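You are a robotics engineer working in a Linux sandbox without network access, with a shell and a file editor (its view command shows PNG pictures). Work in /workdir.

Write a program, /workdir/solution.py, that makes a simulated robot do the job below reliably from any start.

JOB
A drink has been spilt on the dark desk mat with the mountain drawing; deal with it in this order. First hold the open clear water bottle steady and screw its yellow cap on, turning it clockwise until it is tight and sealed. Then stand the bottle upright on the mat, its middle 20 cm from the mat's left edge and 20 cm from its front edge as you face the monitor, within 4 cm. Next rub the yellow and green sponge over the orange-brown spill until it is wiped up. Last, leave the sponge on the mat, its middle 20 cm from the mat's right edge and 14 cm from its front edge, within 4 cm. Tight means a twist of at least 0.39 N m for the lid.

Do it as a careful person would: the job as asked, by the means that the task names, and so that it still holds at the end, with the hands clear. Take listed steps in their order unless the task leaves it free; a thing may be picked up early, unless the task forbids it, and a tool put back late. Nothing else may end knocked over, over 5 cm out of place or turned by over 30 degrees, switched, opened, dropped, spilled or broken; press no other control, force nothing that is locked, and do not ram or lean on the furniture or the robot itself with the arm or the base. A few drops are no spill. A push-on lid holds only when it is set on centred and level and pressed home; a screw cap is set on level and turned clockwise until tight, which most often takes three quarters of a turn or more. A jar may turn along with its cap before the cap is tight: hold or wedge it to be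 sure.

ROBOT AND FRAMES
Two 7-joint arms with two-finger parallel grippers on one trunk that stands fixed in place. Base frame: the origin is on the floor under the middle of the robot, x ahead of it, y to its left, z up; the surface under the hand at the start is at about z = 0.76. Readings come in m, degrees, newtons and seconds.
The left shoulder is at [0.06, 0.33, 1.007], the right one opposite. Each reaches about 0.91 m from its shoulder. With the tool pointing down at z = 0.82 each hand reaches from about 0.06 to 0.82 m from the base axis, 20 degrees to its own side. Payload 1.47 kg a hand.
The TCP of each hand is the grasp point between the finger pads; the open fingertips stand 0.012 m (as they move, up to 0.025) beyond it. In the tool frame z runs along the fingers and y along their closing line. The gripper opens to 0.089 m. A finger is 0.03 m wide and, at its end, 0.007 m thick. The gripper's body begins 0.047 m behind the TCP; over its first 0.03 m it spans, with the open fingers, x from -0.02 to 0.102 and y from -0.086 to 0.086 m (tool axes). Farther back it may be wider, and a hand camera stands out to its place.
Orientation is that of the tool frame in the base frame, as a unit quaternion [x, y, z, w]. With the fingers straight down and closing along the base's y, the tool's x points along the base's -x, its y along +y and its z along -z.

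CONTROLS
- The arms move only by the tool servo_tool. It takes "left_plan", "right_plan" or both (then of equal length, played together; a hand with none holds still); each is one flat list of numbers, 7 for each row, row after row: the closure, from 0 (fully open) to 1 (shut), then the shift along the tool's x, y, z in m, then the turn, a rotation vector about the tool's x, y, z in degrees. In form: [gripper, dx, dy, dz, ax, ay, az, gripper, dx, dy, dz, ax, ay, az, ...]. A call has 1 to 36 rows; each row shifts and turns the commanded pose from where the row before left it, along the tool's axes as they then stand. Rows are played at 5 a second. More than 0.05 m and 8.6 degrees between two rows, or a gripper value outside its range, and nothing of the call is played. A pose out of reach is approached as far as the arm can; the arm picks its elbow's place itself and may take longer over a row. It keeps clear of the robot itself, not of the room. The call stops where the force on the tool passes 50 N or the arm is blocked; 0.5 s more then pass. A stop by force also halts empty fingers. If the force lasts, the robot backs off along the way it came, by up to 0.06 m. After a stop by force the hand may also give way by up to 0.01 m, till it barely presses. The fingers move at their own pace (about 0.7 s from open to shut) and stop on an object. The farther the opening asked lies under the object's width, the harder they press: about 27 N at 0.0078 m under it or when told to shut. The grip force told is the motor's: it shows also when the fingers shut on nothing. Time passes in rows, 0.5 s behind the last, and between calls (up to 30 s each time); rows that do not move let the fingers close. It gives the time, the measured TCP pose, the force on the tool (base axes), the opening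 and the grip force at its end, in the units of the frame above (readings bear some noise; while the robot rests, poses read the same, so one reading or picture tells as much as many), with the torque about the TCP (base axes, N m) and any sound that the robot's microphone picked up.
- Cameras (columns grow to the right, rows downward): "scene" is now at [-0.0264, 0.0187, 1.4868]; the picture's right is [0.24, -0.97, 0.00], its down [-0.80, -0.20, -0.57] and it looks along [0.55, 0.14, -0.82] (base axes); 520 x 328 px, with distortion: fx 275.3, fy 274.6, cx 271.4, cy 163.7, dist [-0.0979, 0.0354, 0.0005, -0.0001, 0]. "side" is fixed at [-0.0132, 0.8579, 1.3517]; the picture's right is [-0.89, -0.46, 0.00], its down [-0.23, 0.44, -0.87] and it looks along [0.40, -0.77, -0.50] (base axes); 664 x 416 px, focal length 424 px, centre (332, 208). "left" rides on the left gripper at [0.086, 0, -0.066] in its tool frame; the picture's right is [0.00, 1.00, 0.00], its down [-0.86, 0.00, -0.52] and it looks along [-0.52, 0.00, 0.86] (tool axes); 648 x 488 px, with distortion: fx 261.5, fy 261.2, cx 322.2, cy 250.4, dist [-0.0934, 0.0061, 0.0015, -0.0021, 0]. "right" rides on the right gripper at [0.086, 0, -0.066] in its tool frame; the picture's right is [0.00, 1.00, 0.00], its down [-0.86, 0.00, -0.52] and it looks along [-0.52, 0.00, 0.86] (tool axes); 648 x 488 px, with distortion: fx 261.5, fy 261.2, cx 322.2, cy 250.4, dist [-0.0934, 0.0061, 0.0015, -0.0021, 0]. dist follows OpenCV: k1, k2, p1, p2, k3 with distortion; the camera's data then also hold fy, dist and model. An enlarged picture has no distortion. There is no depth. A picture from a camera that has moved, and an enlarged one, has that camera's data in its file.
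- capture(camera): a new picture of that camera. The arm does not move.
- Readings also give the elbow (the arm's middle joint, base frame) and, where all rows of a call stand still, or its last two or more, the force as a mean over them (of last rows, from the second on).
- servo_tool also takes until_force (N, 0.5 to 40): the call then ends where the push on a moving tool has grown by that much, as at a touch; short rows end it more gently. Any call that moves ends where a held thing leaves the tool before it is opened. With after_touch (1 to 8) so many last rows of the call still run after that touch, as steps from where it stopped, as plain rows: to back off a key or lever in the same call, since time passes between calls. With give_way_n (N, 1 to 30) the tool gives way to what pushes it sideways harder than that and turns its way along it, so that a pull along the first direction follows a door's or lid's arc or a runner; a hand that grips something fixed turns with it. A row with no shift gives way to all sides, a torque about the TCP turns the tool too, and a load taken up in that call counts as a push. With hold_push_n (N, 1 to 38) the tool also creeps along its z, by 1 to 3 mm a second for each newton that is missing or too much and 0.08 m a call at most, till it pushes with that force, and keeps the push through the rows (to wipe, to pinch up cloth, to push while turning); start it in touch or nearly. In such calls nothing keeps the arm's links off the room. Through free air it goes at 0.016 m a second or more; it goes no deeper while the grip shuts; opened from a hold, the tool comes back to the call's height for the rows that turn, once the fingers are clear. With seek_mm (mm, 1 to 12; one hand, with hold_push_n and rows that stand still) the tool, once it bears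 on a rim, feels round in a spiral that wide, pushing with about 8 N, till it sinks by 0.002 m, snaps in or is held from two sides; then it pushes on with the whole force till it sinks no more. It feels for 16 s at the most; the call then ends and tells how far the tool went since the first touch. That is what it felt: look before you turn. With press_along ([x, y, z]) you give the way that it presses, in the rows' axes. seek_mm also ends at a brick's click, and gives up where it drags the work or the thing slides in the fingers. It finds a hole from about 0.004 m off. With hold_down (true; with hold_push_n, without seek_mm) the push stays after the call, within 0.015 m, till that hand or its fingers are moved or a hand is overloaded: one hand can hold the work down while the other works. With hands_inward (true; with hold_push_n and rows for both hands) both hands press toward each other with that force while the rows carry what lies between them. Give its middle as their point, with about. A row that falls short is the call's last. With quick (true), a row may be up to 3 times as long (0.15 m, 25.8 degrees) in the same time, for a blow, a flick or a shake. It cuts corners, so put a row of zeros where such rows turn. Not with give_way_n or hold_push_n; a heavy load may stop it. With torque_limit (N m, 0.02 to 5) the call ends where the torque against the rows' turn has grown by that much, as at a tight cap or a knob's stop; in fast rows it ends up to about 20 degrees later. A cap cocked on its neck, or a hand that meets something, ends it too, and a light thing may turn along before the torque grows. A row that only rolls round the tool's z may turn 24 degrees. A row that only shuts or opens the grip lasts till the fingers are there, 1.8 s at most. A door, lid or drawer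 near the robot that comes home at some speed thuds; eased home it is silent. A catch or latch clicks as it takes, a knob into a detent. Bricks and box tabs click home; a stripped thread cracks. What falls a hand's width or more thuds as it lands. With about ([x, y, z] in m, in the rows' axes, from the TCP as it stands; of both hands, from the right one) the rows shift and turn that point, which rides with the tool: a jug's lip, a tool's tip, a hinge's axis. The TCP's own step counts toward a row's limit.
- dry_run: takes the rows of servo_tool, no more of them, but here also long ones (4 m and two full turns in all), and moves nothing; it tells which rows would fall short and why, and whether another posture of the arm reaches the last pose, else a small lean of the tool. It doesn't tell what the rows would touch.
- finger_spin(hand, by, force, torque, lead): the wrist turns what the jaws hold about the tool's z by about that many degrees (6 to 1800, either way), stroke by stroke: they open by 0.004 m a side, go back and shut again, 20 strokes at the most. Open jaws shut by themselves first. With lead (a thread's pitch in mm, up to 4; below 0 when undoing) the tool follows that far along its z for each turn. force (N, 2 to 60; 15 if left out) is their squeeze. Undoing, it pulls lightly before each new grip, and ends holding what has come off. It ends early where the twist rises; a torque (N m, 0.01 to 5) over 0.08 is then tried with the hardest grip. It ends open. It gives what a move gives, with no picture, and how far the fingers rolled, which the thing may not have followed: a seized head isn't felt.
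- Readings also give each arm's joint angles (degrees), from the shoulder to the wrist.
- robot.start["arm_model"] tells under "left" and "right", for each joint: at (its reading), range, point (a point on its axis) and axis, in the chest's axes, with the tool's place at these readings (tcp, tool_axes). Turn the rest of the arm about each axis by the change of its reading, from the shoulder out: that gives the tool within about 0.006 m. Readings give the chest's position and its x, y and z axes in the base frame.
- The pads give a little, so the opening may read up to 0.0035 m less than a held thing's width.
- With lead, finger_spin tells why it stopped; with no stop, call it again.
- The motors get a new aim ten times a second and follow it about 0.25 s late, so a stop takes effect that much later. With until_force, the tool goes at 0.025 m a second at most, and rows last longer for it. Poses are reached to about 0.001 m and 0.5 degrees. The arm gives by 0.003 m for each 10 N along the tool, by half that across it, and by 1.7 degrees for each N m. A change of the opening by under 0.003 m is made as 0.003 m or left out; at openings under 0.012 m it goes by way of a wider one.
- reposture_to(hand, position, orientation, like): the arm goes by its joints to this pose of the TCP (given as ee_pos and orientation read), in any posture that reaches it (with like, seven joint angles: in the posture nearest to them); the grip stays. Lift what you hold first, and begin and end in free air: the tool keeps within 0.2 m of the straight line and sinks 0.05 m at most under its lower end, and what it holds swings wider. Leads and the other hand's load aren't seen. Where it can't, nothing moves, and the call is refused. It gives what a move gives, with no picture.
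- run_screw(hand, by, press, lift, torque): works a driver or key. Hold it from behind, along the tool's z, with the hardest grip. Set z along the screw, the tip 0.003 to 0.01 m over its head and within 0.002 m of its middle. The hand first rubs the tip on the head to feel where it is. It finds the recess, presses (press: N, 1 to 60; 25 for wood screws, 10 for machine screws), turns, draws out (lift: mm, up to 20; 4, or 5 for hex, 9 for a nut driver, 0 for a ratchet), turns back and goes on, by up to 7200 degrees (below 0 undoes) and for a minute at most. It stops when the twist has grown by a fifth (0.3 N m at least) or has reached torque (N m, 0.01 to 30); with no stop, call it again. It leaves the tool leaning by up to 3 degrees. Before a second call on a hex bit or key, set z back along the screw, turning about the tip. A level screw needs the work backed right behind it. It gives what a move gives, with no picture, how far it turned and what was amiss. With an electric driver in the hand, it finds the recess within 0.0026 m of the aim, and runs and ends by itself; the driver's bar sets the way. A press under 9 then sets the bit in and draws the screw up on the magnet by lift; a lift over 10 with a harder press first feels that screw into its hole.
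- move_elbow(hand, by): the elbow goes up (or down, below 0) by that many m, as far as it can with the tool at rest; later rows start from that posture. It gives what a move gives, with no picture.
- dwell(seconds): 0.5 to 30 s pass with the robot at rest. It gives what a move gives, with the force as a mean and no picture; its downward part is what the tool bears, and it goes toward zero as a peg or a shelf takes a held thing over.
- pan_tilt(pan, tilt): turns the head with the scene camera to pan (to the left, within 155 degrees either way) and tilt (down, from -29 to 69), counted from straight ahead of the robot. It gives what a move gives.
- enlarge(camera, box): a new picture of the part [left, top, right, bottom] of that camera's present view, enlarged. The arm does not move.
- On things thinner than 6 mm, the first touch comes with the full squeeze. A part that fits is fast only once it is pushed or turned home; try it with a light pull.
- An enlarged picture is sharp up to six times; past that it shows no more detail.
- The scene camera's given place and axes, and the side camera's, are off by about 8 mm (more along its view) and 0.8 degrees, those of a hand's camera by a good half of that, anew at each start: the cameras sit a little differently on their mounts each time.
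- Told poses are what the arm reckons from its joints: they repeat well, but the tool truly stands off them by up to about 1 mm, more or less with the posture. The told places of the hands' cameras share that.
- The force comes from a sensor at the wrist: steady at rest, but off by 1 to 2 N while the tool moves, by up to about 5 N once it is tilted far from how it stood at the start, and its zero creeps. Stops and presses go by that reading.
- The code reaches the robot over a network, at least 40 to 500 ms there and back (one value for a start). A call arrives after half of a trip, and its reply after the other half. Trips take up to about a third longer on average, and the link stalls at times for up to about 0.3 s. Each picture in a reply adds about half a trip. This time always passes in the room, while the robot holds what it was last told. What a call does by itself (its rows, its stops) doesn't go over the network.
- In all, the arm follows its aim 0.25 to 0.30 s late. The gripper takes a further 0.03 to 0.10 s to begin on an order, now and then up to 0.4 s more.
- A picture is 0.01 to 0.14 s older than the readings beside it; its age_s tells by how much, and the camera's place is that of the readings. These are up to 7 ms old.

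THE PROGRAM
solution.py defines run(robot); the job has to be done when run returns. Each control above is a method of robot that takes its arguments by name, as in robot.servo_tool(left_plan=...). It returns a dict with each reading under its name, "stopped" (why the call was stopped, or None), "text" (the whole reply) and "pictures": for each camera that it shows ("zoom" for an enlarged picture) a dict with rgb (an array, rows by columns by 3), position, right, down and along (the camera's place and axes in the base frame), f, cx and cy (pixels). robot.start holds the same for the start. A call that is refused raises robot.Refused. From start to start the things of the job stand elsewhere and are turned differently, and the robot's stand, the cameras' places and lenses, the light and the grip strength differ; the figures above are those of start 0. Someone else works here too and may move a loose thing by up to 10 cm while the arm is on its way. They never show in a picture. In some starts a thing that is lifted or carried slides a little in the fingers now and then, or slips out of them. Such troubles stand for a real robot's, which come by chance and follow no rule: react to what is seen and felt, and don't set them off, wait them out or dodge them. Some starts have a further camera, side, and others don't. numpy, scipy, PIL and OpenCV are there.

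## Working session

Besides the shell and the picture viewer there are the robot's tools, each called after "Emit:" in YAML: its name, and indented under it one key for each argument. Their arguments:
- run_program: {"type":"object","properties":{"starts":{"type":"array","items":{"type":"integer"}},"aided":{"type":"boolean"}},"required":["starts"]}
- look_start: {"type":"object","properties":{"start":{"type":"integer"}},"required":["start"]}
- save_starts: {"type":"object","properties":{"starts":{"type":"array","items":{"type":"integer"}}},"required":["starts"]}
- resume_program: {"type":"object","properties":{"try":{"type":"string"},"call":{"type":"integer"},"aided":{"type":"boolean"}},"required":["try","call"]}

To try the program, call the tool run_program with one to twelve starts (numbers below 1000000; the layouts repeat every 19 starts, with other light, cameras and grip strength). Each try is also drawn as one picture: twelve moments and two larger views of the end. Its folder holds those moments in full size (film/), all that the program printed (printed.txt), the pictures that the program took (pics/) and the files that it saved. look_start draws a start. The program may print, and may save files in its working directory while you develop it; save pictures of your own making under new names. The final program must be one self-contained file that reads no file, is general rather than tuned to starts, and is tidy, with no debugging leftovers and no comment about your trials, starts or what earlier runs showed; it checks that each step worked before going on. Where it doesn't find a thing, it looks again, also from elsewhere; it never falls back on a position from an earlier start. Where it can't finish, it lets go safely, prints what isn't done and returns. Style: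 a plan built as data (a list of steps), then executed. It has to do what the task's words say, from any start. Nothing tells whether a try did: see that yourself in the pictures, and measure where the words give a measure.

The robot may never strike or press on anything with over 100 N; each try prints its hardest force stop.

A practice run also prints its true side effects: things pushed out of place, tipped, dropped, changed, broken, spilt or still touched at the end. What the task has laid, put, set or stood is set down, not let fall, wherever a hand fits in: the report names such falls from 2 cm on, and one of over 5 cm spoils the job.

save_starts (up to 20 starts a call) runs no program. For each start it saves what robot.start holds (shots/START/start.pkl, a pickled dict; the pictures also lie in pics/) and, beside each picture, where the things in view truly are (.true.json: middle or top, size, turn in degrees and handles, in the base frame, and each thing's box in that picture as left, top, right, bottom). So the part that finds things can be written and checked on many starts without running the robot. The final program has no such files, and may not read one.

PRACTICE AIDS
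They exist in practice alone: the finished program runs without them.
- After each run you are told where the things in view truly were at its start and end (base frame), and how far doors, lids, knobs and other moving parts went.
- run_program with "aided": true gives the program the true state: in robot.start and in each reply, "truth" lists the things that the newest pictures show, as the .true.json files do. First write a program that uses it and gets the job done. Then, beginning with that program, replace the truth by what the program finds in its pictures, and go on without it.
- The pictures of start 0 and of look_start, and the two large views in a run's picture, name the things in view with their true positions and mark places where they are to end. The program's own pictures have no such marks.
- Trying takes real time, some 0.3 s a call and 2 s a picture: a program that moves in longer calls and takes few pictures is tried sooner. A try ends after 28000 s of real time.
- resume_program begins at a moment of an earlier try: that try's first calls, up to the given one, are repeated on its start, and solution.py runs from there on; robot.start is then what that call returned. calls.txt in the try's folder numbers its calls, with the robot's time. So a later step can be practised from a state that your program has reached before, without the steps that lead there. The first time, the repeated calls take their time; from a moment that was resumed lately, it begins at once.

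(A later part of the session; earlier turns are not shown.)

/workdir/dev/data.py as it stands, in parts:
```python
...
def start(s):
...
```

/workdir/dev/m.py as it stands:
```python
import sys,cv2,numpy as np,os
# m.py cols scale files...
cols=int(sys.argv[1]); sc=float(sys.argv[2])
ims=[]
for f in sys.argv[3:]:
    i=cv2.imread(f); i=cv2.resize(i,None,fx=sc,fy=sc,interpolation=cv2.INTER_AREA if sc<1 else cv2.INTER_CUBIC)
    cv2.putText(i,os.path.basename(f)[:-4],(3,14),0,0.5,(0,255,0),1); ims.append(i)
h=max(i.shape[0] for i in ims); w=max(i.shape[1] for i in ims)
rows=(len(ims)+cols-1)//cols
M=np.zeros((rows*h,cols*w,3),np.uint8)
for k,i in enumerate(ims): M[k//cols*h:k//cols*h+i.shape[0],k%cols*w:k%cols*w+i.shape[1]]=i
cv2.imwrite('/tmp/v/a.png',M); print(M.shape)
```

```bash
cd /workdir; sed -n '/^> tighten_cap/,$p' runs/008_start15/log.txt | sed -E 's/ +/ /g' | cut -c1-260
```

```text
> tighten_cap
 #64 servo {'hold_push_n': 4} L t=105.1 p=[0.4096,0.0701,0.9957] F=[-1.2,-0.5,5.3] Tz=-0.03 w=0.0313/26.2 q=[58,-8,-20,120,-3,68,147] <lid ([0.41,0.07,0.976],0,-103.0)>
 #65 servo {'hold_push_n': 4, 'torque_limit': 0.12} L t=112.7 p=[0.4097,0.0696,0.9936] F=[-0.8,-0.8,3.4] Tz=0.04 w=0.0313/25.9 q=[63,-8,-25,121,-4,67,-52] <wat ([0.41,0.07,0.87],0,176.0)> <lid ([0.41,0.07,0.974],0,59.0)>
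 #66 servo L t=114.2 p=[0.4098,0.0697,0.9935] F=[-0.8,-1.1,2.8] Tz=0.01 w=0.0313/26.5 q=[64,-8,-25,121,-4,67,-55] <lid ([0.41,0.07,0.974],0,55.0)>
 #67 servo {'hold_push_n': 4, 'torque_limit': 0.12} L t=116.7 p=[0.4098,0.0691,0.993] F=[-0.8,-0.2,0.3] Tz=-0.26 w=0.0313/26.3 q=[65,-9,-27,121,-4,66,-101] !! stopped in row 10 (left hand): the torque grew by the amount asked <wat ([0.41,0.069,0.87],0,177.0)> 
 #68 servo L t=118.2 p=[0.4107,0.0688,0.9933] F=[-0.1,-1.1,-0.3] Tz=0.27 w=0.0313/25.9 q=[65,-8,-27,121,-4,66,-104] <wat ([0.41,0.069,0.87],0,176.0)> <lid ([0.411,0.069,0.974],1,6.0)>
 #69 servo L t=119.7 p=[0.4104,0.0691,0.9933] F=[0.5,-0.9,-0.3] Tz=0.35 w=0.0313/25.9 q=[65,-8,-27,121,-4,66,-108] <wat ([0.41,0.07,0.87],0,176.0)> <lid ([0.411,0.069,0.974],1,3.0)>
 #70 servo L t=121.3 p=[0.4102,0.0692,0.9933] F=[0.6,-1.1,-0.1] Tz=0.43 w=0.0313/25.8 q=[65,-8,-27,121,-4,67,-111] <lid ([0.41,0.069,0.973],0,1.0)>
 #71 servo L t=122.8 p=[0.4104,0.069,0.9933] F=[0.1,-0.3,0.0] Tz=0.41 w=0.0313/26.3 q=[65,-8,-27,120,-4,67,-114] <wat ([0.41,0.069,0.87],0,176.0)> <lid ([0.411,0.069,0.973],0,-2.0)>
 #72 servo L t=124.3 p=[0.4101,0.0691,0.993] F=[0.4,-0.5,0.0] Tz=0.59 w=0.0308/25.8 q=[65,-8,-27,121,-4,67,-118] <wat ([0.41,0.07,0.87],0,176.0)> <lid ([0.41,0.069,0.973],0,-5.0)>
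 #73 servo L t=126.6 p=[0.4099,0.0701,0.9931] F=[-0.3,-0.2,0.0] Tz=-0.01 w=0.0505/0.0 q=[65,-8,-27,121,-4,67,-118] <wat ([0.41,0.069,0.87],0,177.0)> <lid ([0.41,0.069,0.973],0,-3.0)>
 #74 servo L t=127.8 p=[0.41,0.0699,1.0221] F=[-0.1,-0.4,-0.4] Tz=-0.01 w=0.0505/0.0 q=[65,-9,-26,117,-4,71,-118]
 > sight_neck
 #75 captu {'camera': 'left'}
 = see_cap [0.4141 0.0712]
 = see_rim [0.4148 0.0702]
 = sight_neck [0.4102 0.0687]
> stand_bottle
 > carry_bottle
 > hold_bottle
 #76 servo L t=129.7 p=[0.4096,0.0694,1.1329] F=[-0.1,-0.2,0.0] Tz=0.0 w=0.0505/0.1 q=[64,-8,-25,97,-3,90,-119]
 #77 servo R t=131.2 p=[0.41,0.0659,0.8843] F=[0.4,0.2,-4.2] Tz=0.05 w=0.0597/23.1 q=[-14,12,55,138,128,32,21] <wat ([0.411,0.07,0.88],0,177.0)> <lid ([0.411,0.07,0.983],0,-3.0)>
 #78 servo {'until_force': 2.0} R t=133.7 p=[0.4111,0.1039,0.8833] F=[0.5,-0.5,-4.0] Tz=0.1 w=0.0597/23.0 q=[-8,19,53,132,131,27,17] <wat ([0.412,0.108,0.879],0,179.0)> <lid ([0.412,0.108,0.982],0,-1.0)>
 #79 servo {'until_force': 2.0} R t=136.2 p=[0.414,0.1419,0.884] F=[0.7,0.1,-3.8] Tz=0.1 w=0.0597/23.3 q=[-2,25,51,124,131,22,15] <wat ([0.415,0.146,0.879],0,-179.0)> <lid ([0.415,0.146,0.983],0,1.0)>
 #80 servo {'until_force': 2.0} R t=138.7 p=[0.4168,0.1801,0.8845] F=[0.8,-0.3,-3.5] Tz=0.1 w=0.0597/23.1 q=[4,31,50,117,130,19,14] <wat ([0.417,0.184,0.88],0,-177.0)> <lid ([0.417,0.183,0.983],0,3.0)>
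 #81 servo {'until_force': 2.0} R t=141.2 p=[0.4177,0.2176,0.8838] F=[0.3,-0.1,-3.6] Tz=0.06 w=0.0597/23.1 q=[9,37,50,108,128,14,14] <wat ([0.418,0.222,0.879],0,-176.0)> <lid ([0.418,0.221,0.983],0,4.0)>
 #82 servo {'until_force': 2.0} R t=143.8 p=[0.4208,0.2556,0.8842] F=[0.6,-0.2,-3.7] Tz=0.09 w=0.0597/23.3 q=[14,44,50,100,120,9,18] <wat ([0.421,0.26,0.88],0,-173.0)> <lid ([0.421,0.26,0.983],0,7.0)>
 #83 servo {'until_force': 2.0} R t=146.2 p=[0.4227,0.2946,0.8839] F=[0.4,-0.4,-3.6] Tz=0.08 w=0.0597/23.6 q=[19,50,51,91,112,5,24] <wat ([0.423,0.299,0.879],0,-172.0)> <lid ([0.423,0.299,0.983],0,8.0)>
 > stand_bottle_down
 #84 servo {'until_force': 2.5} R t=148.8 p=[0.4234,0.2945,0.8741] F=[0.8,-0.1,-2.5] Tz=0.09 w=0.0597/23.0 q=[20,50,49,91,115,6,21] !! stopped in row 9 (right hand): TOUCH <wat ([0.423,0.299,0.87],0,-172.0)> <lid ([0.423,0.299,0.973],0,8.0)>
 #85 servo R t=151.5 p=[0.4233,0.2948,0.8742] F=[0.6,0.0,0.4] Tz=0.08 w=0.0888/0.1 q=[20,50,49,91,115,7,21]
 > sight_neck
 #86 servo L t=152.9 p=[0.413,0.1192,1.1086] F=[-0.1,-0.2,0.0] Tz=0.0 w=0.0505/0.1 q=[61,-14,-26,107,-6,86,-118] !! left hand out of reach, approached as far as the arm can: row 3 (row 3: the arm would meet the other arm; short by 0.028 m and 2.0 degrees)
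 TROUBLE the left hand did not get to [0.424 0.298 1.022]
 TROUBLE the left hand did not get to [0.424 0.298 1.022]
 TROUBLE the left hand did not get to [0.424 0.298 1.022]
 TROUBLE the left hand did not get to [0.424 0.298 1.022]
> give_up
```

```bash
cd /workdir; grep -E "see_|= sight|!!|<lid|<wat|<spo|TROUBLE|^ {0,4}>" runs/008_start4/log.txt | sed -E 's/ +/ /g; s/q=\[[^]]*\]//' | cut -c1-190 | head -230
```

```text
> survey
 > park
 #1 servo L t=1.1 p=[0.3726,0.122,1.1328] F=[-0.1,-0.3,-0.5] Tz=0.0 w=0.0888/0.0  <wat ([0.406,0.071,0.87],0,-50.0)> <spo ([0.376,-0.218,0.779],None,0.795)> <lid ([0.45,0.15,0.77],0,-90.0)>
 > park
 = see_mat Mat(middle=array([ 0.516, -0.008]), yaw=np.float64(0.0))
 > search
 = see_spill (1127, array([ 0.4502, -0.0766]))
 > search
 = see_sponge Sponge(middle=array([ 0.3748, -0.221 ]), yaw=114.86369514465332)
 > search
 = see_ring [0.4094 0.065 ]
 > search
 = see_cap [0.4542 0.1415]
> hold_bottle
 > park
 > calibrate_on_neck
 > sight_neck
 = see_ring [0.4126 0.073 ]
 = see_rim [0.4124 0.0747]
 = sight_neck [0.4124 0.0747]
 > sight_neck
 = see_ring [0.4072 0.0647]
 = see_rim [0.4092 0.0647]
 = sight_neck [0.4092 0.0647]
 > approach_bottle
 > sight_neck
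 = see_ring [0.4065 0.0649]
 = see_rim [0.4092 0.0649]
 = sight_neck [0.4058 0.0715]
 > sight_neck
 = see_ring [0.4066 0.0651]
 = see_rim [0.4092 0.0647]
 = sight_neck [0.4058 0.0714]
 > sight_neck
 = see_ring [0.4066 0.065 ]
 = see_rim [0.4092 0.0649]
 = sight_neck [0.4057 0.0715]
 > sight_neck
 = see_ring [0.4065 0.0651]
 = see_rim [0.4092 0.0649]
 = sight_neck [0.4058 0.0715]
 > sight_neck
 = see_ring [0.4066 0.0651]
 = see_rim [0.4092 0.0649]
 = sight_neck [0.4057 0.0715]
 > close_on_bottle
> set_cap_on
 > make_room
 > hold_bottle
 > suits_screwing
 > carry_bottle
 #35 servo L t=51.9 p=[0.4125,0.075,1.1333] F=[-0.1,0.1,-0.3] Tz=0.0 w=0.0502/0.0  <wat ([0.406,0.072,0.87],0,-50.0)>
 #36 servo R t=53.4 p=[0.4047,0.0683,0.8835] F=[0.3,-0.3,-5.0] Tz=0.04 w=0.0607/25.0  <wat ([0.406,0.072,0.88],0,-50.0)>
 #37 servo {'until_force': 2.0} R t=55.8 p=[0.4299,0.0489,0.8845] F=[0.5,0.1,-4.8] Tz=0.05 w=0.0607/25.0  <wat ([0.431,0.053,0.881],0,-54.0)>
 #38 servo {'until_force': 2.0} R t=58.1 p=[0.4548,0.0286,0.8836] F=[0.3,-0.3,-4.8] Tz=0.03 w=0.0607/25.2  <wat ([0.456,0.033,0.88],0,-57.0)>
 #39 servo {'until_force': 2.0} R t=60.5 p=[0.4799,0.0095,0.884] F=[0.1,-0.5,-5.2] Tz=0.03 w=0.0607/24.9  <wat ([0.482,0.013,0.88],0,-60.0)>
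 #40 servo {'until_force': 2.0} R t=62.9 p=[0.5043,-0.0106,0.8836] F=[0.4,-0.5,-4.9] Tz=0.05 w=0.0607/25.3  <wat ([0.506,-0.007,0.88],0,-63.0)>
 #41 servo {'until_force': 2.5} R t=65.4 p=[0.5039,-0.0106,0.8738] F=[0.2,-0.7,-4.7] Tz=0.04 w=0.0607/24.8  !! stopped in row 9 (right hand): TOUCH <wat ([0.506,-0.007,0.87],0,-63.0)>
 = see_ring [ 0.5071 -0.0127]
 = see_rim [ 0.509 -0.013]
 = sight_neck [ 0.5057 -0.0063]
 #46 servo R t=75.8 p=[0.5041,-0.0092,0.8738] F=[0.6,-2.2,0.0] Tz=0.09 w=0.0617/14.9  <wat ([0.506,-0.006,0.87],0,-63.0)>
 > hold_bottle
 > suits_screwing
 > calibrate_on_neck
 > sight_neck
 = see_ring [ 0.5125 -0.0019]
 = see_rim [ 0.5121 -0.0005]
 = sight_neck [ 0.506 -0.0049]
 > sight_neck
 = see_ring [ 0.4996 -0.0065]
 = see_rim [ 0.5007 -0.0088]
 = sight_neck [ 0.5068 -0.0044]
 > sight_cap
 = see_cap [0.4455 0.1447]
 = see_rim [0.4457 0.1452]
 = sight_cap True
 > pinch_cap
 #56 servo {'until_force': 3} L t=97.8 p=[0.4506,0.1502,0.786] F=[-0.6,0.5,1.1] Tz=-0.01 w=0.0502/0.5  !! stopped in row 11 (left hand): TOUCH
 #58 servo L t=101.7 p=[0.4504,0.1499,0.7892] F=[-0.1,0.1,-0.1] Tz=0.0 w=0.0314/2.9  <lid ([0.45,0.15,0.77],1,-90.0)>
 > cap_in_hand
 = see_rim [0.446 0.1442]
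 #61 servo L t=106.2 p=[0.4508,0.1499,1.0222] F=[-0.3,0.2,-0.1] Tz=0.0 w=0.0314/26.2  <lid ([0.45,0.15,1.003],0,-90.0)>
 #62 servo L t=108.3 p=[0.5062,-0.0047,1.0211] F=[0.1,0.2,-0.3] Tz=0.0 w=0.0314/25.5  <lid ([0.506,-0.005,1.002],0,-101.0)>
 > cap_in_hand
 #63 captu {'camera': 'left'} <lid ([0.506,-0.005,1.002],1,-101.0)>
 = see_rim [ 0.5009 -0.0096]
 > seat_cap
 #64 servo L t=110.0 p=[0.5063,-0.0045,1.0106] F=[-0.2,0.0,-0.3] Tz=0.01 w=0.0314/26.3  <lid ([0.506,-0.004,0.991],1,-101.0)>
 #65 servo {'until_force': 3} L t=113.6 p=[0.5068,-0.0046,0.9956] F=[-0.3,-0.3,0.4] Tz=0.0 w=0.0314/25.9  !! stopped in row 13 (left hand): TOUCH <wat ([0.506,-0.005,0.87],0,-64.0)> <lid ([0
> tighten_cap
 #66 servo {'hold_push_n': 4} L t=114.9 p=[0.5069,-0.005,0.9955] F=[-1.5,-0.6,4.9] Tz=0.03 w=0.0314/26.3  <wat ([0.506,-0.006,0.87],0,-64.0)>
 #67 servo {'hold_push_n': 4, 'torque_limit': 0.12} L t=122.5 p=[0.5072,-0.0046,0.9935] F=[-1.7,-0.3,3.0] Tz=0.02 w=0.0314/25.9  <wat ([0.507,-0.005,0.87],0,-64.0)> <lid ([0.507,-0.005,0.974
 #68 servo L t=124.0 p=[0.5069,-0.0046,0.9935] F=[-1.2,-0.3,2.9] Tz=0.01 w=0.0314/26.4  <lid ([0.507,-0.005,0.974],1,56.0)>
 #69 servo {'hold_push_n': 4, 'torque_limit': 0.12} L t=126.6 p=[0.5068,-0.0051,0.993] F=[-0.9,0.1,0.6] Tz=-0.2 w=0.0314/26.2  !! stopped in row 10 (left hand): the torque grew by the amount
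 #70 servo L t=128.1 p=[0.5071,-0.0048,0.993] F=[-0.7,-0.5,0.1] Tz=0.27 w=0.0314/26.9  <wat ([0.507,-0.005,0.87],0,-64.0)> <lid ([0.507,-0.005,0.974],0,8.0)>
 #71 servo L t=129.7 p=[0.5073,-0.0052,0.993] F=[0.3,-0.5,-0.8] Tz=0.27 w=0.0314/26.4  <wat ([0.507,-0.006,0.87],0,-64.0)> <lid ([0.507,-0.006,0.974],1,5.0)>
 #72 servo L t=131.3 p=[0.5071,-0.0051,0.993] F=[-0.3,-0.7,-0.2] Tz=0.45 w=0.0314/26.3  <wat ([0.507,-0.006,0.87],0,-65.0)> <lid ([0.507,-0.006,0.973],0,2.0)>
 #73 servo L t=132.8 p=[0.5073,-0.005,0.993] F=[-0.3,-0.7,-0.2] Tz=0.49 w=0.0314/26.2  <wat ([0.507,-0.005,0.87],0,-65.0)> <lid ([0.507,-0.005,0.973],0,-1.0)>
 #74 servo L t=134.4 p=[0.5074,-0.0049,0.993] F=[-0.3,-0.5,0.4] Tz=0.59 w=0.0314/26.2  <lid ([0.507,-0.005,0.973],0,-4.0)>
 #75 servo L t=136.9 p=[0.5072,-0.0051,0.9929] F=[-0.3,0.0,0.2] Tz=0.0 w=0.0505/0.1  <wat ([0.506,-0.006,0.87],0,-64.0)> <lid ([0.507,-0.005,0.973],0,-2.0)>
 > sight_neck
 = see_cap [ 0.5121 -0.0094]
 = see_rim [ 0.5121 -0.0109]
 = sight_neck [ 0.5075 -0.0056]
> stand_bottle
 > carry_bottle
 > hold_bottle
 #79 servo R t=141.8 p=[0.506,-0.0074,0.8843] F=[0.1,-0.7,-4.9] Tz=0.04 w=0.0607/25.2  <wat ([0.508,-0.004,0.88],0,-64.0)> <lid ([0.508,-0.004,0.984],0,-2.0)>
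 #80 servo {'until_force': 2.0} R t=144.2 p=[0.5078,0.0261,0.8834] F=[0.5,-0.7,-5.1] Tz=0.09 w=0.0607/25.4  <wat ([0.509,0.03,0.879],0,-61.0)> <lid ([0.509,0.031,0.983],0,0.0)>
 #81 servo {'until_force': 2.0} R t=146.7 p=[0.5088,0.0624,0.8836] F=[0.2,-0.4,-5.0] Tz=0.04 w=0.0607/24.9  <wat ([0.51,0.066,0.879],0,-59.0)> <lid ([0.51,0.066,0.983],0,3.0)>
 #82 servo {'until_force': 2.0} R t=149.1 p=[0.5104,0.0974,0.8844] F=[0.5,-0.6,-4.7] Tz=0.08 w=0.0607/25.0  <wat ([0.512,0.101,0.88],0,-57.0)> <lid ([0.512,0.101,0.984],0,4.0)>
 #83 servo {'until_force': 2.0} R t=151.6 p=[0.5121,0.1322,0.8841] F=[0.4,-0.4,-5.0] Tz=0.06 w=0.0607/24.8  <wat ([0.513,0.136,0.88],0,-55.0)> <lid ([0.514,0.136,0.983],0,7.0)>
 #84 servo {'until_force': 2.0} R t=154.2 p=[0.5127,0.1685,0.884] F=[0.1,-0.3,-4.7] Tz=0.01 w=0.0607/25.0  <wat ([0.514,0.172,0.88],0,-53.0)> <lid ([0.513,0.173,0.983],0,9.0)>
 #85 servo {'until_force': 2.0} R t=156.5 p=[0.5151,0.2022,0.884] F=[0.2,-0.3,-4.7] Tz=0.03 w=0.0607/25.7  <wat ([0.516,0.206,0.88],0,-51.0)> <lid ([0.516,0.206,0.983],0,11.0)>
 #86 servo {'until_force': 2.0} R t=159.1 p=[0.5166,0.2377,0.8835] F=[0.5,-0.4,-4.7] Tz=0.08 w=0.0607/25.2  <wat ([0.517,0.242,0.879],0,-48.0)> <lid ([0.517,0.243,0.983],0,13.0)>
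 > stand_bottle_down
 #87 servo {'until_force': 2.5} R t=161.6 p=[0.5165,0.238,0.8741] F=[0.1,-0.6,-4.4] Tz=0.03 w=0.0607/25.2  !! stopped in row 9 (right hand): TOUCH <wat ([0.517,0.242,0.87],0,-48.0)> <lid ([0
 #88 servo R t=164.1 p=[0.5169,0.2378,0.8742] F=[0.3,-0.4,-0.3] Tz=0.05 w=0.0888/0.0  <wat ([0.518,0.242,0.87],0,-48.0)> <lid ([0.518,0.242,0.973],0,13.0)>
 = see_cap [0.5241 0.239 ]
 = see_rim [0.5233 0.2382]
 = sight_neck [0.5177 0.2425]
 > let_go_of_bottle
 > back_off
 > sight_neck
 = see_cap [0.5238 0.2381]
 = see_rim [0.5232 0.2378]
 = sight_neck [0.5177 0.2421]
 > park
> wipe_spill
 > point_down
 = see_spill (1138, array([ 0.4482, -0.0742]))
 > take_sponge
 > search
 = see_sponge Sponge(middle=array([ 0.3728, -0.2206]), yaw=116.56505012512207)
 > shelf_gap
 > pinch_sponge
 = see_sponge Sponge(middle=array([ 0.3758, -0.2213]), yaw=116.56505012512207)
 = see_sponge None
 > search
 = see_sponge Sponge(middle=array([ 0.3731, -0.2205]), yaw=116.56505012512207)
 > shelf_gap
 > pinch_sponge
 = see_sponge Sponge(middle=array([ 0.3747, -0.2214]), yaw=116.56505012512207)
 = see_sponge None
 > search
 = see_sponge Sponge(middle=array([ 0.3734, -0.2203]), yaw=116.56505012512207)
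 > shelf_gap
 > pinch_sponge
 = see_sponge Sponge(middle=array([ 0.3752, -0.2216]), yaw=116.56505012512207)
 = see_sponge None
 > search
 = see_sponge Sponge(middle=array([ 0.3731, -0.2205]), yaw=116.56505012512207)
 > shelf_gap
 > pinch_sponge
 = see_sponge Sponge(middle=array([ 0.3752, -0.2208]), yaw=116.56505012512207)
 = see_sponge None
 > search
 = see_sponge Sponge(middle=array([ 0.3733, -0.2208]), yaw=116.56505012512207)
 > shelf_gap
 > pinch_sponge
 = see_sponge Sponge(middle=array([ 0.3747, -0.2214]), yaw=116.56505012512207)
 = see_sponge None
 > search
 = see_sponge Sponge(middle=array([ 0.3731, -0.2205]), yaw=116.56505012512207)
 > shelf_gap
 > pinch_sponge
 = see_sponge Sponge(middle=array([ 0.3753, -0.2211]), yaw=116.56505012512207)
 = see_sponge None
 > search
 = see_sponge Sponge(middle=array([ 0.3731, -0.2205]), yaw=116.56505012512207)
 > shelf_gap
 > pinch_sponge
 = see_sponge Sponge(middle=array([ 0.3752, -0.2208]), yaw=116.56503295898438)
 = see_sponge Sponge(middle=array([ 0.3763, -0.223 ]), yaw=116.56505012512207)
 #165 servo R t=274.6 p=[0.3756,-0.2206,0.7924] F=[1.0,0.0,2.9] Tz=0.0 w=0.0601/3.9  <spo ([0.375,-0.218,0.779],None,0.795)>
 #166 servo R t=277.1 p=[0.3759,-0.2207,0.7971] F=[0.4,0.0,3.9] Tz=0.0 w=0.0333/13.0  <spo ([0.375,-0.218,0.78],None,0.796)>
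 > rub
 > bring_sponge
 #167 servo R t=278.4 p=[0.3751,-0.2208,0.8093] F=[0.1,0.0,0.1] Tz=0.0 w=0.0327/11.9  <spo ([0.374,-0.219,0.789],None,0.807)>
 #168 servo R t=280.7 p=[0.3913,-0.0922,0.8117] F=[0.1,-0.1,0.3] Tz=0.0 w=0.0327/12.0  <spo ([0.39,-0.09,0.791],None,0.81)>
 #169 servo {'until_force': 3} R t=282.8 p=[0.3918,-0.0928,0.7995] F=[-0.2,-0.1,1.4] Tz=0.01 w=0.0327/12.7  !! stopped in row 7 (right hand): TOUCH <spo ([0.39,-0.091,0.781],None,0.798)>
 #170 servo {'hold_push_n': 7.0} R t=284.2 p=[0.3918,-0.0929,0.7964] F=[-0.2,-0.3,4.9] Tz=0.01 w=0.0333/13.3  <spo ([0.39,-0.091,0.78],None,0.796)>
 #171 servo {'hold_push_n': 7.0} R t=292.1 p=[0.396,-0.0886,0.7942] F=[4.8,4.3,5.7] Tz=0.0 w=0.0333/12.8  <spo ([0.396,-0.085,0.779],None,0.796)>
 > bring_sponge
 #172 servo R t=293.3 p=[0.3913,-0.0935,0.8063] F=[0.0,-0.1,-0.2] Tz=0.01 w=0.0327/12.1  <spo ([0.389,-0.092,0.787],None,0.804)>
 #173 servo R t=294.9 p=[0.4227,-0.1314,0.8113] F=[0.0,0.0,0.2] Tz=0.01 w=0.0327/12.4  <spo ([0.421,-0.129,0.791],None,0.809)>
 #174 servo {'until_force': 3} R t=296.9 p=[0.423,-0.1309,0.7993] F=[0.5,0.0,1.3] Tz=0.01 w=0.0327/12.7  !! stopped in row 7 (right hand): TOUCH <spo ([0.421,-0.129,0.781],None,0.797)>
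 #175 servo {'hold_push_n': 7.0} R t=298.3 p=[0.4232,-0.1304,0.7958] F=[-0.2,-0.9,4.9] Tz=0.01 w=0.0333/14.3  <spo ([0.422,-0.129,0.78],None,0.796)>
 #176 servo {'hold_push_n': 7.0} R t=306.2 p=[0.4277,-0.1264,0.7942] F=[5.0,4.0,5.4] Tz=0.0 w=0.0333/12.6  <spo ([0.427,-0.123,0.779],None,0.796)>
 > bring_sponge
 #177 servo R t=307.4 p=[0.4225,-0.13,0.8068] F=[0.2,0.1,0.1] Tz=0.01 w=0.0327/12.0  <spo ([0.421,-0.128,0.788],None,0.805)>
 #178 servo R t=309.8 p=[0.4566,-0.2582,0.8103] F=[-0.1,-0.2,0.2] Tz=0.0 w=0.0327/12.1  <spo ([0.456,-0.255,0.79],None,0.808)>
 #179 servo {'until_force': 3} R t=311.9 p=[0.4576,-0.2573,0.7987] F=[0.0,-0.1,1.4] Tz=0.02 w=0.0333/12.6  !! stopped in row 7 (right hand): TOUCH <spo ([0.457,-0.255,0.78],None,0.797)>
 > spill_is_gone
 #181 enlar {'camera': 'scene', 'box': [266, 145, 322, 189]} !! 7.39 times; it has an f, cx and cy of its own
 = see_film 0.000683
 #183 enlar {'camera': 'left', 'box': [90, 63, 193, 181]} !! 3.28 times; it has an f, cx and cy of its own
 = see_film 0.00058
 > take_sponge
 > rub
 > bring_sponge
 #184 servo R t=314.5 p=[0.4568,-0.2575,0.8106] F=[0.0,0.0,0.0] Tz=0.02 w=0.0327/12.1  <spo ([0.456,-0.255,0.791],None,0.808)>
 #185 servo R t=317.3 p=[0.3907,-0.0962,0.8117] F=[-0.1,-0.1,0.1] Tz=0.01 w=0.0327/12.4  <spo ([0.389,-0.094,0.791],None,0.81)>
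 #186 servo {'until_force': 3} R t=319.4 p=[0.3912,-0.0961,0.7988] F=[0.0,-0.4,1.2] Tz=0.02 w=0.0327/12.8  !! stopped in row 7 (right hand): TOUCH <spo ([0.389,-0.094,0.78],None,0.797)>
 #187 servo {'hold_push_n': 7.0} R t=320.8 p=[0.3913,-0.096,0.7952] F=[-0.2,-0.1,5.2] Tz=0.02 w=0.0333/13.7  <spo ([0.389,-0.094,0.779],None,0.796)>
 #188 servo {'hold_push_n': 7.0} R t=328.7 p=[0.395,-0.0926,0.7938] F=[5.2,4.5,6.0] Tz=0.0 w=0.0333/12.8  <spo ([0.395,-0.089,0.779],None,0.796)>
 > bring_sponge
 #189 servo R t=329.9 p=[0.3908,-0.0965,0.8066] F=[0.0,0.0,0.3] Tz=0.02 w=0.0327/12.2  <spo ([0.388,-0.095,0.788],None,0.805)>
 #190 servo R t=331.4 p=[0.4244,-0.134,0.811] F=[0.3,0.0,0.2] Tz=0.02 w=0.0327/11.8  <spo ([0.422,-0.132,0.791],None,0.809)>
 #191 servo {'until_force': 3} R t=333.6 p=[0.4249,-0.1333,0.7982] F=[0.0,0.0,1.4] Tz=0.01 w=0.0333/12.4  !! stopped in row 7 (right hand): TOUCH <spo ([0.423,-0.131,0.78],None,0.797)>
 #192 servo {'hold_push_n': 7.0} R t=335.0 p=[0.4254,-0.1335,0.795] F=[-0.5,0.1,4.8] Tz=0.02 w=0.0333/13.7  <spo ([0.423,-0.131,0.779],None,0.796)>
 #193 servo {'hold_push_n': 7.0} R t=342.9 p=[0.4292,-0.1296,0.7933] F=[4.6,4.2,5.6] Tz=0.0 w=0.0333/13.1  <spo ([0.429,-0.126,0.779],None,0.796)>
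 > bring_sponge
 #194 servo R t=344.1 p=[0.4249,-0.1336,0.8064] F=[0.1,-0.2,0.1] Tz=0.01 w=0.0327/11.7  <spo ([0.422,-0.131,0.788],None,0.805)>
 #195 servo R t=346.4 p=[0.4567,-0.2571,0.8111] F=[0.3,0.2,0.3] Tz=0.02 w=0.0327/12.2  <spo ([0.455,-0.254,0.791],None,0.809)>
 #196 servo {'until_force': 3} R t=348.7 p=[0.4573,-0.2571,0.7979] F=[0.4,-0.2,1.5] Tz=0.02 w=0.0333/12.8  !! stopped in row 7 (right hand): TOUCH <spo ([0.456,-0.254,0.78],None,0.797)>
 > spill_is_gone
 #198 enlar {'camera': 'scene', 'box': [266, 145, 322, 189]} !! 7.39 times; it has an f, cx and cy of its own
 = see_film 0.0
> leave_sponge
 > take_sponge
 > let_go_of_sponge
 #199 servo {'until_force': 3} R t=350.5 p=[0.4569,-0.2569,0.7969] F=[0.7,-0.3,2.5] Tz=0.02 w=0.0333/13.0  <spo ([0.456,-0.254,0.78],None,0.796)>
 #200 servo R t=354.1 p=[0.4564,-0.2571,0.7959] F=[0.0,-0.2,0.3] Tz=0.02 w=0.0884/0.1  <spo ([0.456,-0.254,0.779],None,0.795)>
 > search
 = see_sponge Sponge(middle=array([ 0.4524, -0.2562]), yaw=112.24902153015137)
 > park
> check_places
 > search
```

View /tmp/v/a.png

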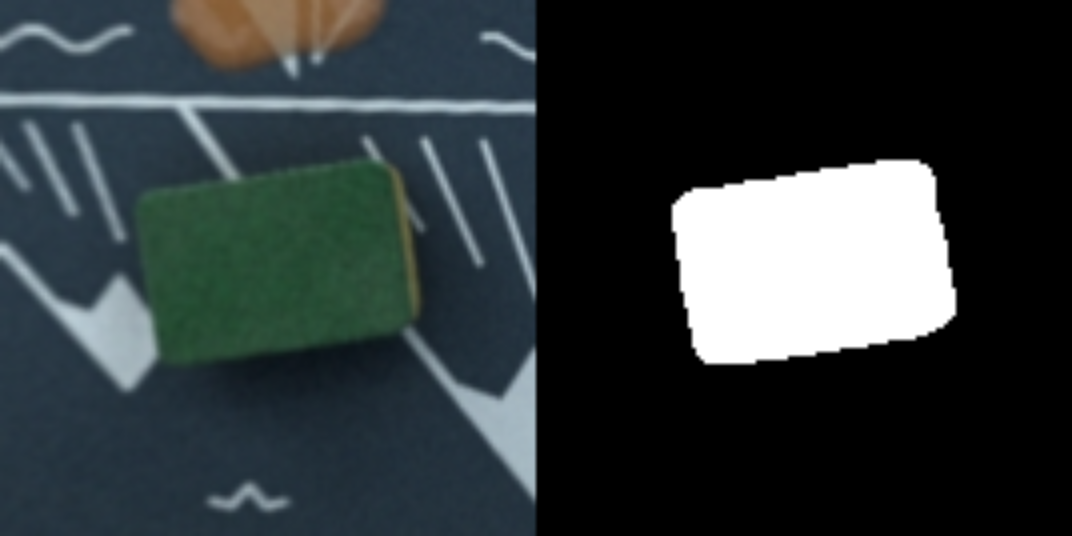

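```bash
cd /workdir; cat > /tmp/t.py <<'E'
import sys; sys.path.insert(0,'/workdir/dev')
from data import *
for s in range(19):
    d,T=start(s)
    if 'sponge' not in T or 'water bottle' not in T: d,T2=start(s+19); T={**T2,**T}
    m=T['mat']
    sp=T.get('sponge',{}); b=T.get('water bottle',{})
    print(s,m,'sponge',np.array(sp.get('centre',[9,9,9])[:2])-m,{k:v for k,v in sp.items() if k in('yaw','turn')},'bottle',np.array(b.get('centre',[9,9,9])[:2])-m)
d,T=start(10)
for k,t in T.items():
    if k!='mat': print(k,{a:b for a,b in t.items() if a not in('box','name')})
E
python3 /tmp/t.py | cut -c1-220; nproc
```

```text
0 [0.4105 0.045 ] sponge [ 0.0825 -0.039 ] {} bottle [0.0935 0.111 ]
1 [ 0.4105 -0.055 ] sponge [-0.0625 -0.179 ] {} bottle [0.0975 0.126 ]
2 [0.5105 0.045 ] sponge [ 0.0875 -0.12  ] {} bottle [-0.1055  0.071 ]
3 [0.4105 0.045 ] sponge [ 0.0185 -0.275 ] {} bottle [0.0225 0.14  ]
4 [ 0.5105 -0.005 ] sponge [-0.1345 -0.213 ] {} bottle [-0.1045  0.076 ]
5 [ 0.5105 -0.005 ] sponge [-0.1475 -0.17  ] {} bottle [0.0725 0.106 ]
6 [ 0.5105 -0.005 ] sponge [ 0.0375 -0.213 ] {} bottle [0.0195 0.107 ]
7 [ 0.4605 -0.005 ] sponge [-0.0575 -0.168 ] {} bottle [0.0135 0.151 ]
8 [ 0.4605 -0.005 ] sponge [-0.0905 -0.243 ] {} bottle [0.0955 0.076 ]
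9 [ 0.4605 -0.005 ] sponge [-0.1675 -0.088 ] {} bottle [0.0935 0.047 ]
10 [ 0.4605 -0.005 ] sponge [ 0.0935 -0.095 ] {} bottle [0.0975 0.122 ]
11 [ 0.5105 -0.005 ] sponge [-0.1575 -0.225 ] {} bottle [0.0715 0.088 ]
12 [ 0.5105 -0.005 ] sponge [-0.1425 -0.195 ] {} bottle [0.0245 0.081 ]
13 [ 0.4605 -0.005 ] sponge [-0.0495 -0.282 ] {} bottle [-0.0215  0.064 ]
14 [ 0.4105 -0.055 ] sponge [-0.0465 -0.258 ] {} bottle [0.0455 0.085 ]
15 [0.4105 0.045 ] sponge [ 0.0665 -0.131 ] {} bottle [-0.1055  0.069 ]
16 [ 0.4105 -0.005 ] sponge [-0.0325 -0.176 ] {} bottle [0.0885 0.059 ]
17 [ 0.4105 -0.005 ] sponge [-0.1165 -0.245 ] {} bottle [0.0545 0.051 ]
18 [ 0.4605 -0.005 ] sponge [-0.0255 -0.18  ] {} bottle [0.0095 0.163 ]
water bottle {'centre': [0.558, 0.117, 0.87], 'size': [0.064, 0.064, 0.213], 'yaw': 50.0, 'tilt': 0, 'foot_top_z': [0.763, 0.976]}
desk mat_top {'top': [0.42, 0.01, 0.763], 'size': [0.8, 0.27], 'yaw': -90.0}
sponge {'centre': [0.554, -0.1, 0.779], 'corners': [[0.593, -0.063, 0.766], [0.535, -0.05, 0.78], [0.515, -0.137, 0.792], [0.573, -0.151, 0.78]], 'top_z': 0.795}
headphone level knob {'centre': [0.634, -0.216, 0.942], 'handles': [[0.633, -0.216, 0.942]], 'moves': 'turns', 'axis': [1.0, 0.0, 0.0], 'pivot': [0.642, -0.216, 0.942], 'now': 0.0, 'shut_open': [0.0, 270.0]}
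computer power button {'centre': [0.639, -0.335, 0.979], 'handles': [[0.638, -0.335, 0.979]], 'moves': 'slides', 'axis': [1.0, -0.02, 0.0], 'now': -0.0, 'shut_open': [0.0, 0.002]}
monitor screen {'centre': [0.739, 0.08, 1.184], 'handles': [[0.721, -0.12, 1.365]], 'moves': 'turns', 'axis': [0.02, 1.0, 0.0], 'pivot': [0.77, 0.058, 1.185], 'now': -0.0, 'shut_open': [0.0, 14.0]}
desk mat {'centre': [0.46, -0.005, 0.762], 'size': [0.898, 0.398, 0.003], 'yaw': -90.0, 'tilt': 0, 'foot_top_z': [0.76, 0.763]}
monitor power button {'centre': [0.741, -0.246, 1.046], 'handles': [[0.741, -0.247, 1.046]], 'moves': 'slides', 'axis': [0.02, 1.0, 0.0], 'now': -0.0, 'shut_open': [0.0, 0.002]}
headphone amplifier {'centre': [0.72, -0.187, 0.94], 'size': [0.224, 0.156, 0.044], 'yaw': -90.0, 'tilt': 0, 'foot_top_z': [0.918, 0.962]}
lid {'centre': [0.4, 0.15, 0.77], 'size': [0.032, 0.032, 0.013], 'yaw': -90.0, 'tilt': 0, 'foot_top_z': [0.763, 0.776]}
amplifier volume knob {'centre': [0.641, 0.282, 0.902], 'handles': [[0.639, 0.282, 0.902]], 'moves': 'turns', 'axis': [1.0, 0.0, 0.0], 'pivot': [0.65, 0.282, 0.902], 'now': 0.0, 'shut_open': [0.0, 270.0]}
audio converter {'centre': [0.721, -0.183, 0.897], 'size': [0.224, 0.156, 0.044], 'yaw': -90.0, 'tilt': 0, 'foot_top_z': [0.875, 0.918]}
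watch puck {'centre': [0.595, -0.276, 0.793], 'handles': [[0.595, -0.276, 0.803]], 'moves': 'turns', 'axis': [-0.02, 1.0, 0.0], 'pivot': [0.595, -0.276, 0.78], 'now': 0.0, 'shut_open': [0.0, 88.0]}
amplifier valve {'centre': [0.72, 0.246, 0.966], 'size': [0.033, 0.033, 0.071], 'yaw': -90.0, 'tilt': 0, 'foot_top_z': [0.931, 1.002]}
remote control {'centre': [0.678, -0.054, 0.826], 'size': [0.205, 0.043, 0.02], 'yaw': -90.0, 'tilt': 0, 'foot_top_z': [0.816, 0.836]}
2
```

```bash
cd /workdir; python3 dev/m.py 2 1 runs/008_start10/pics/000_side.png runs/008_start10/pics/121_right.png runs/008_start10/pics/135_right.png runs/008_start10/pics/141_right.png
```

```text
(976, 1328, 3)
```

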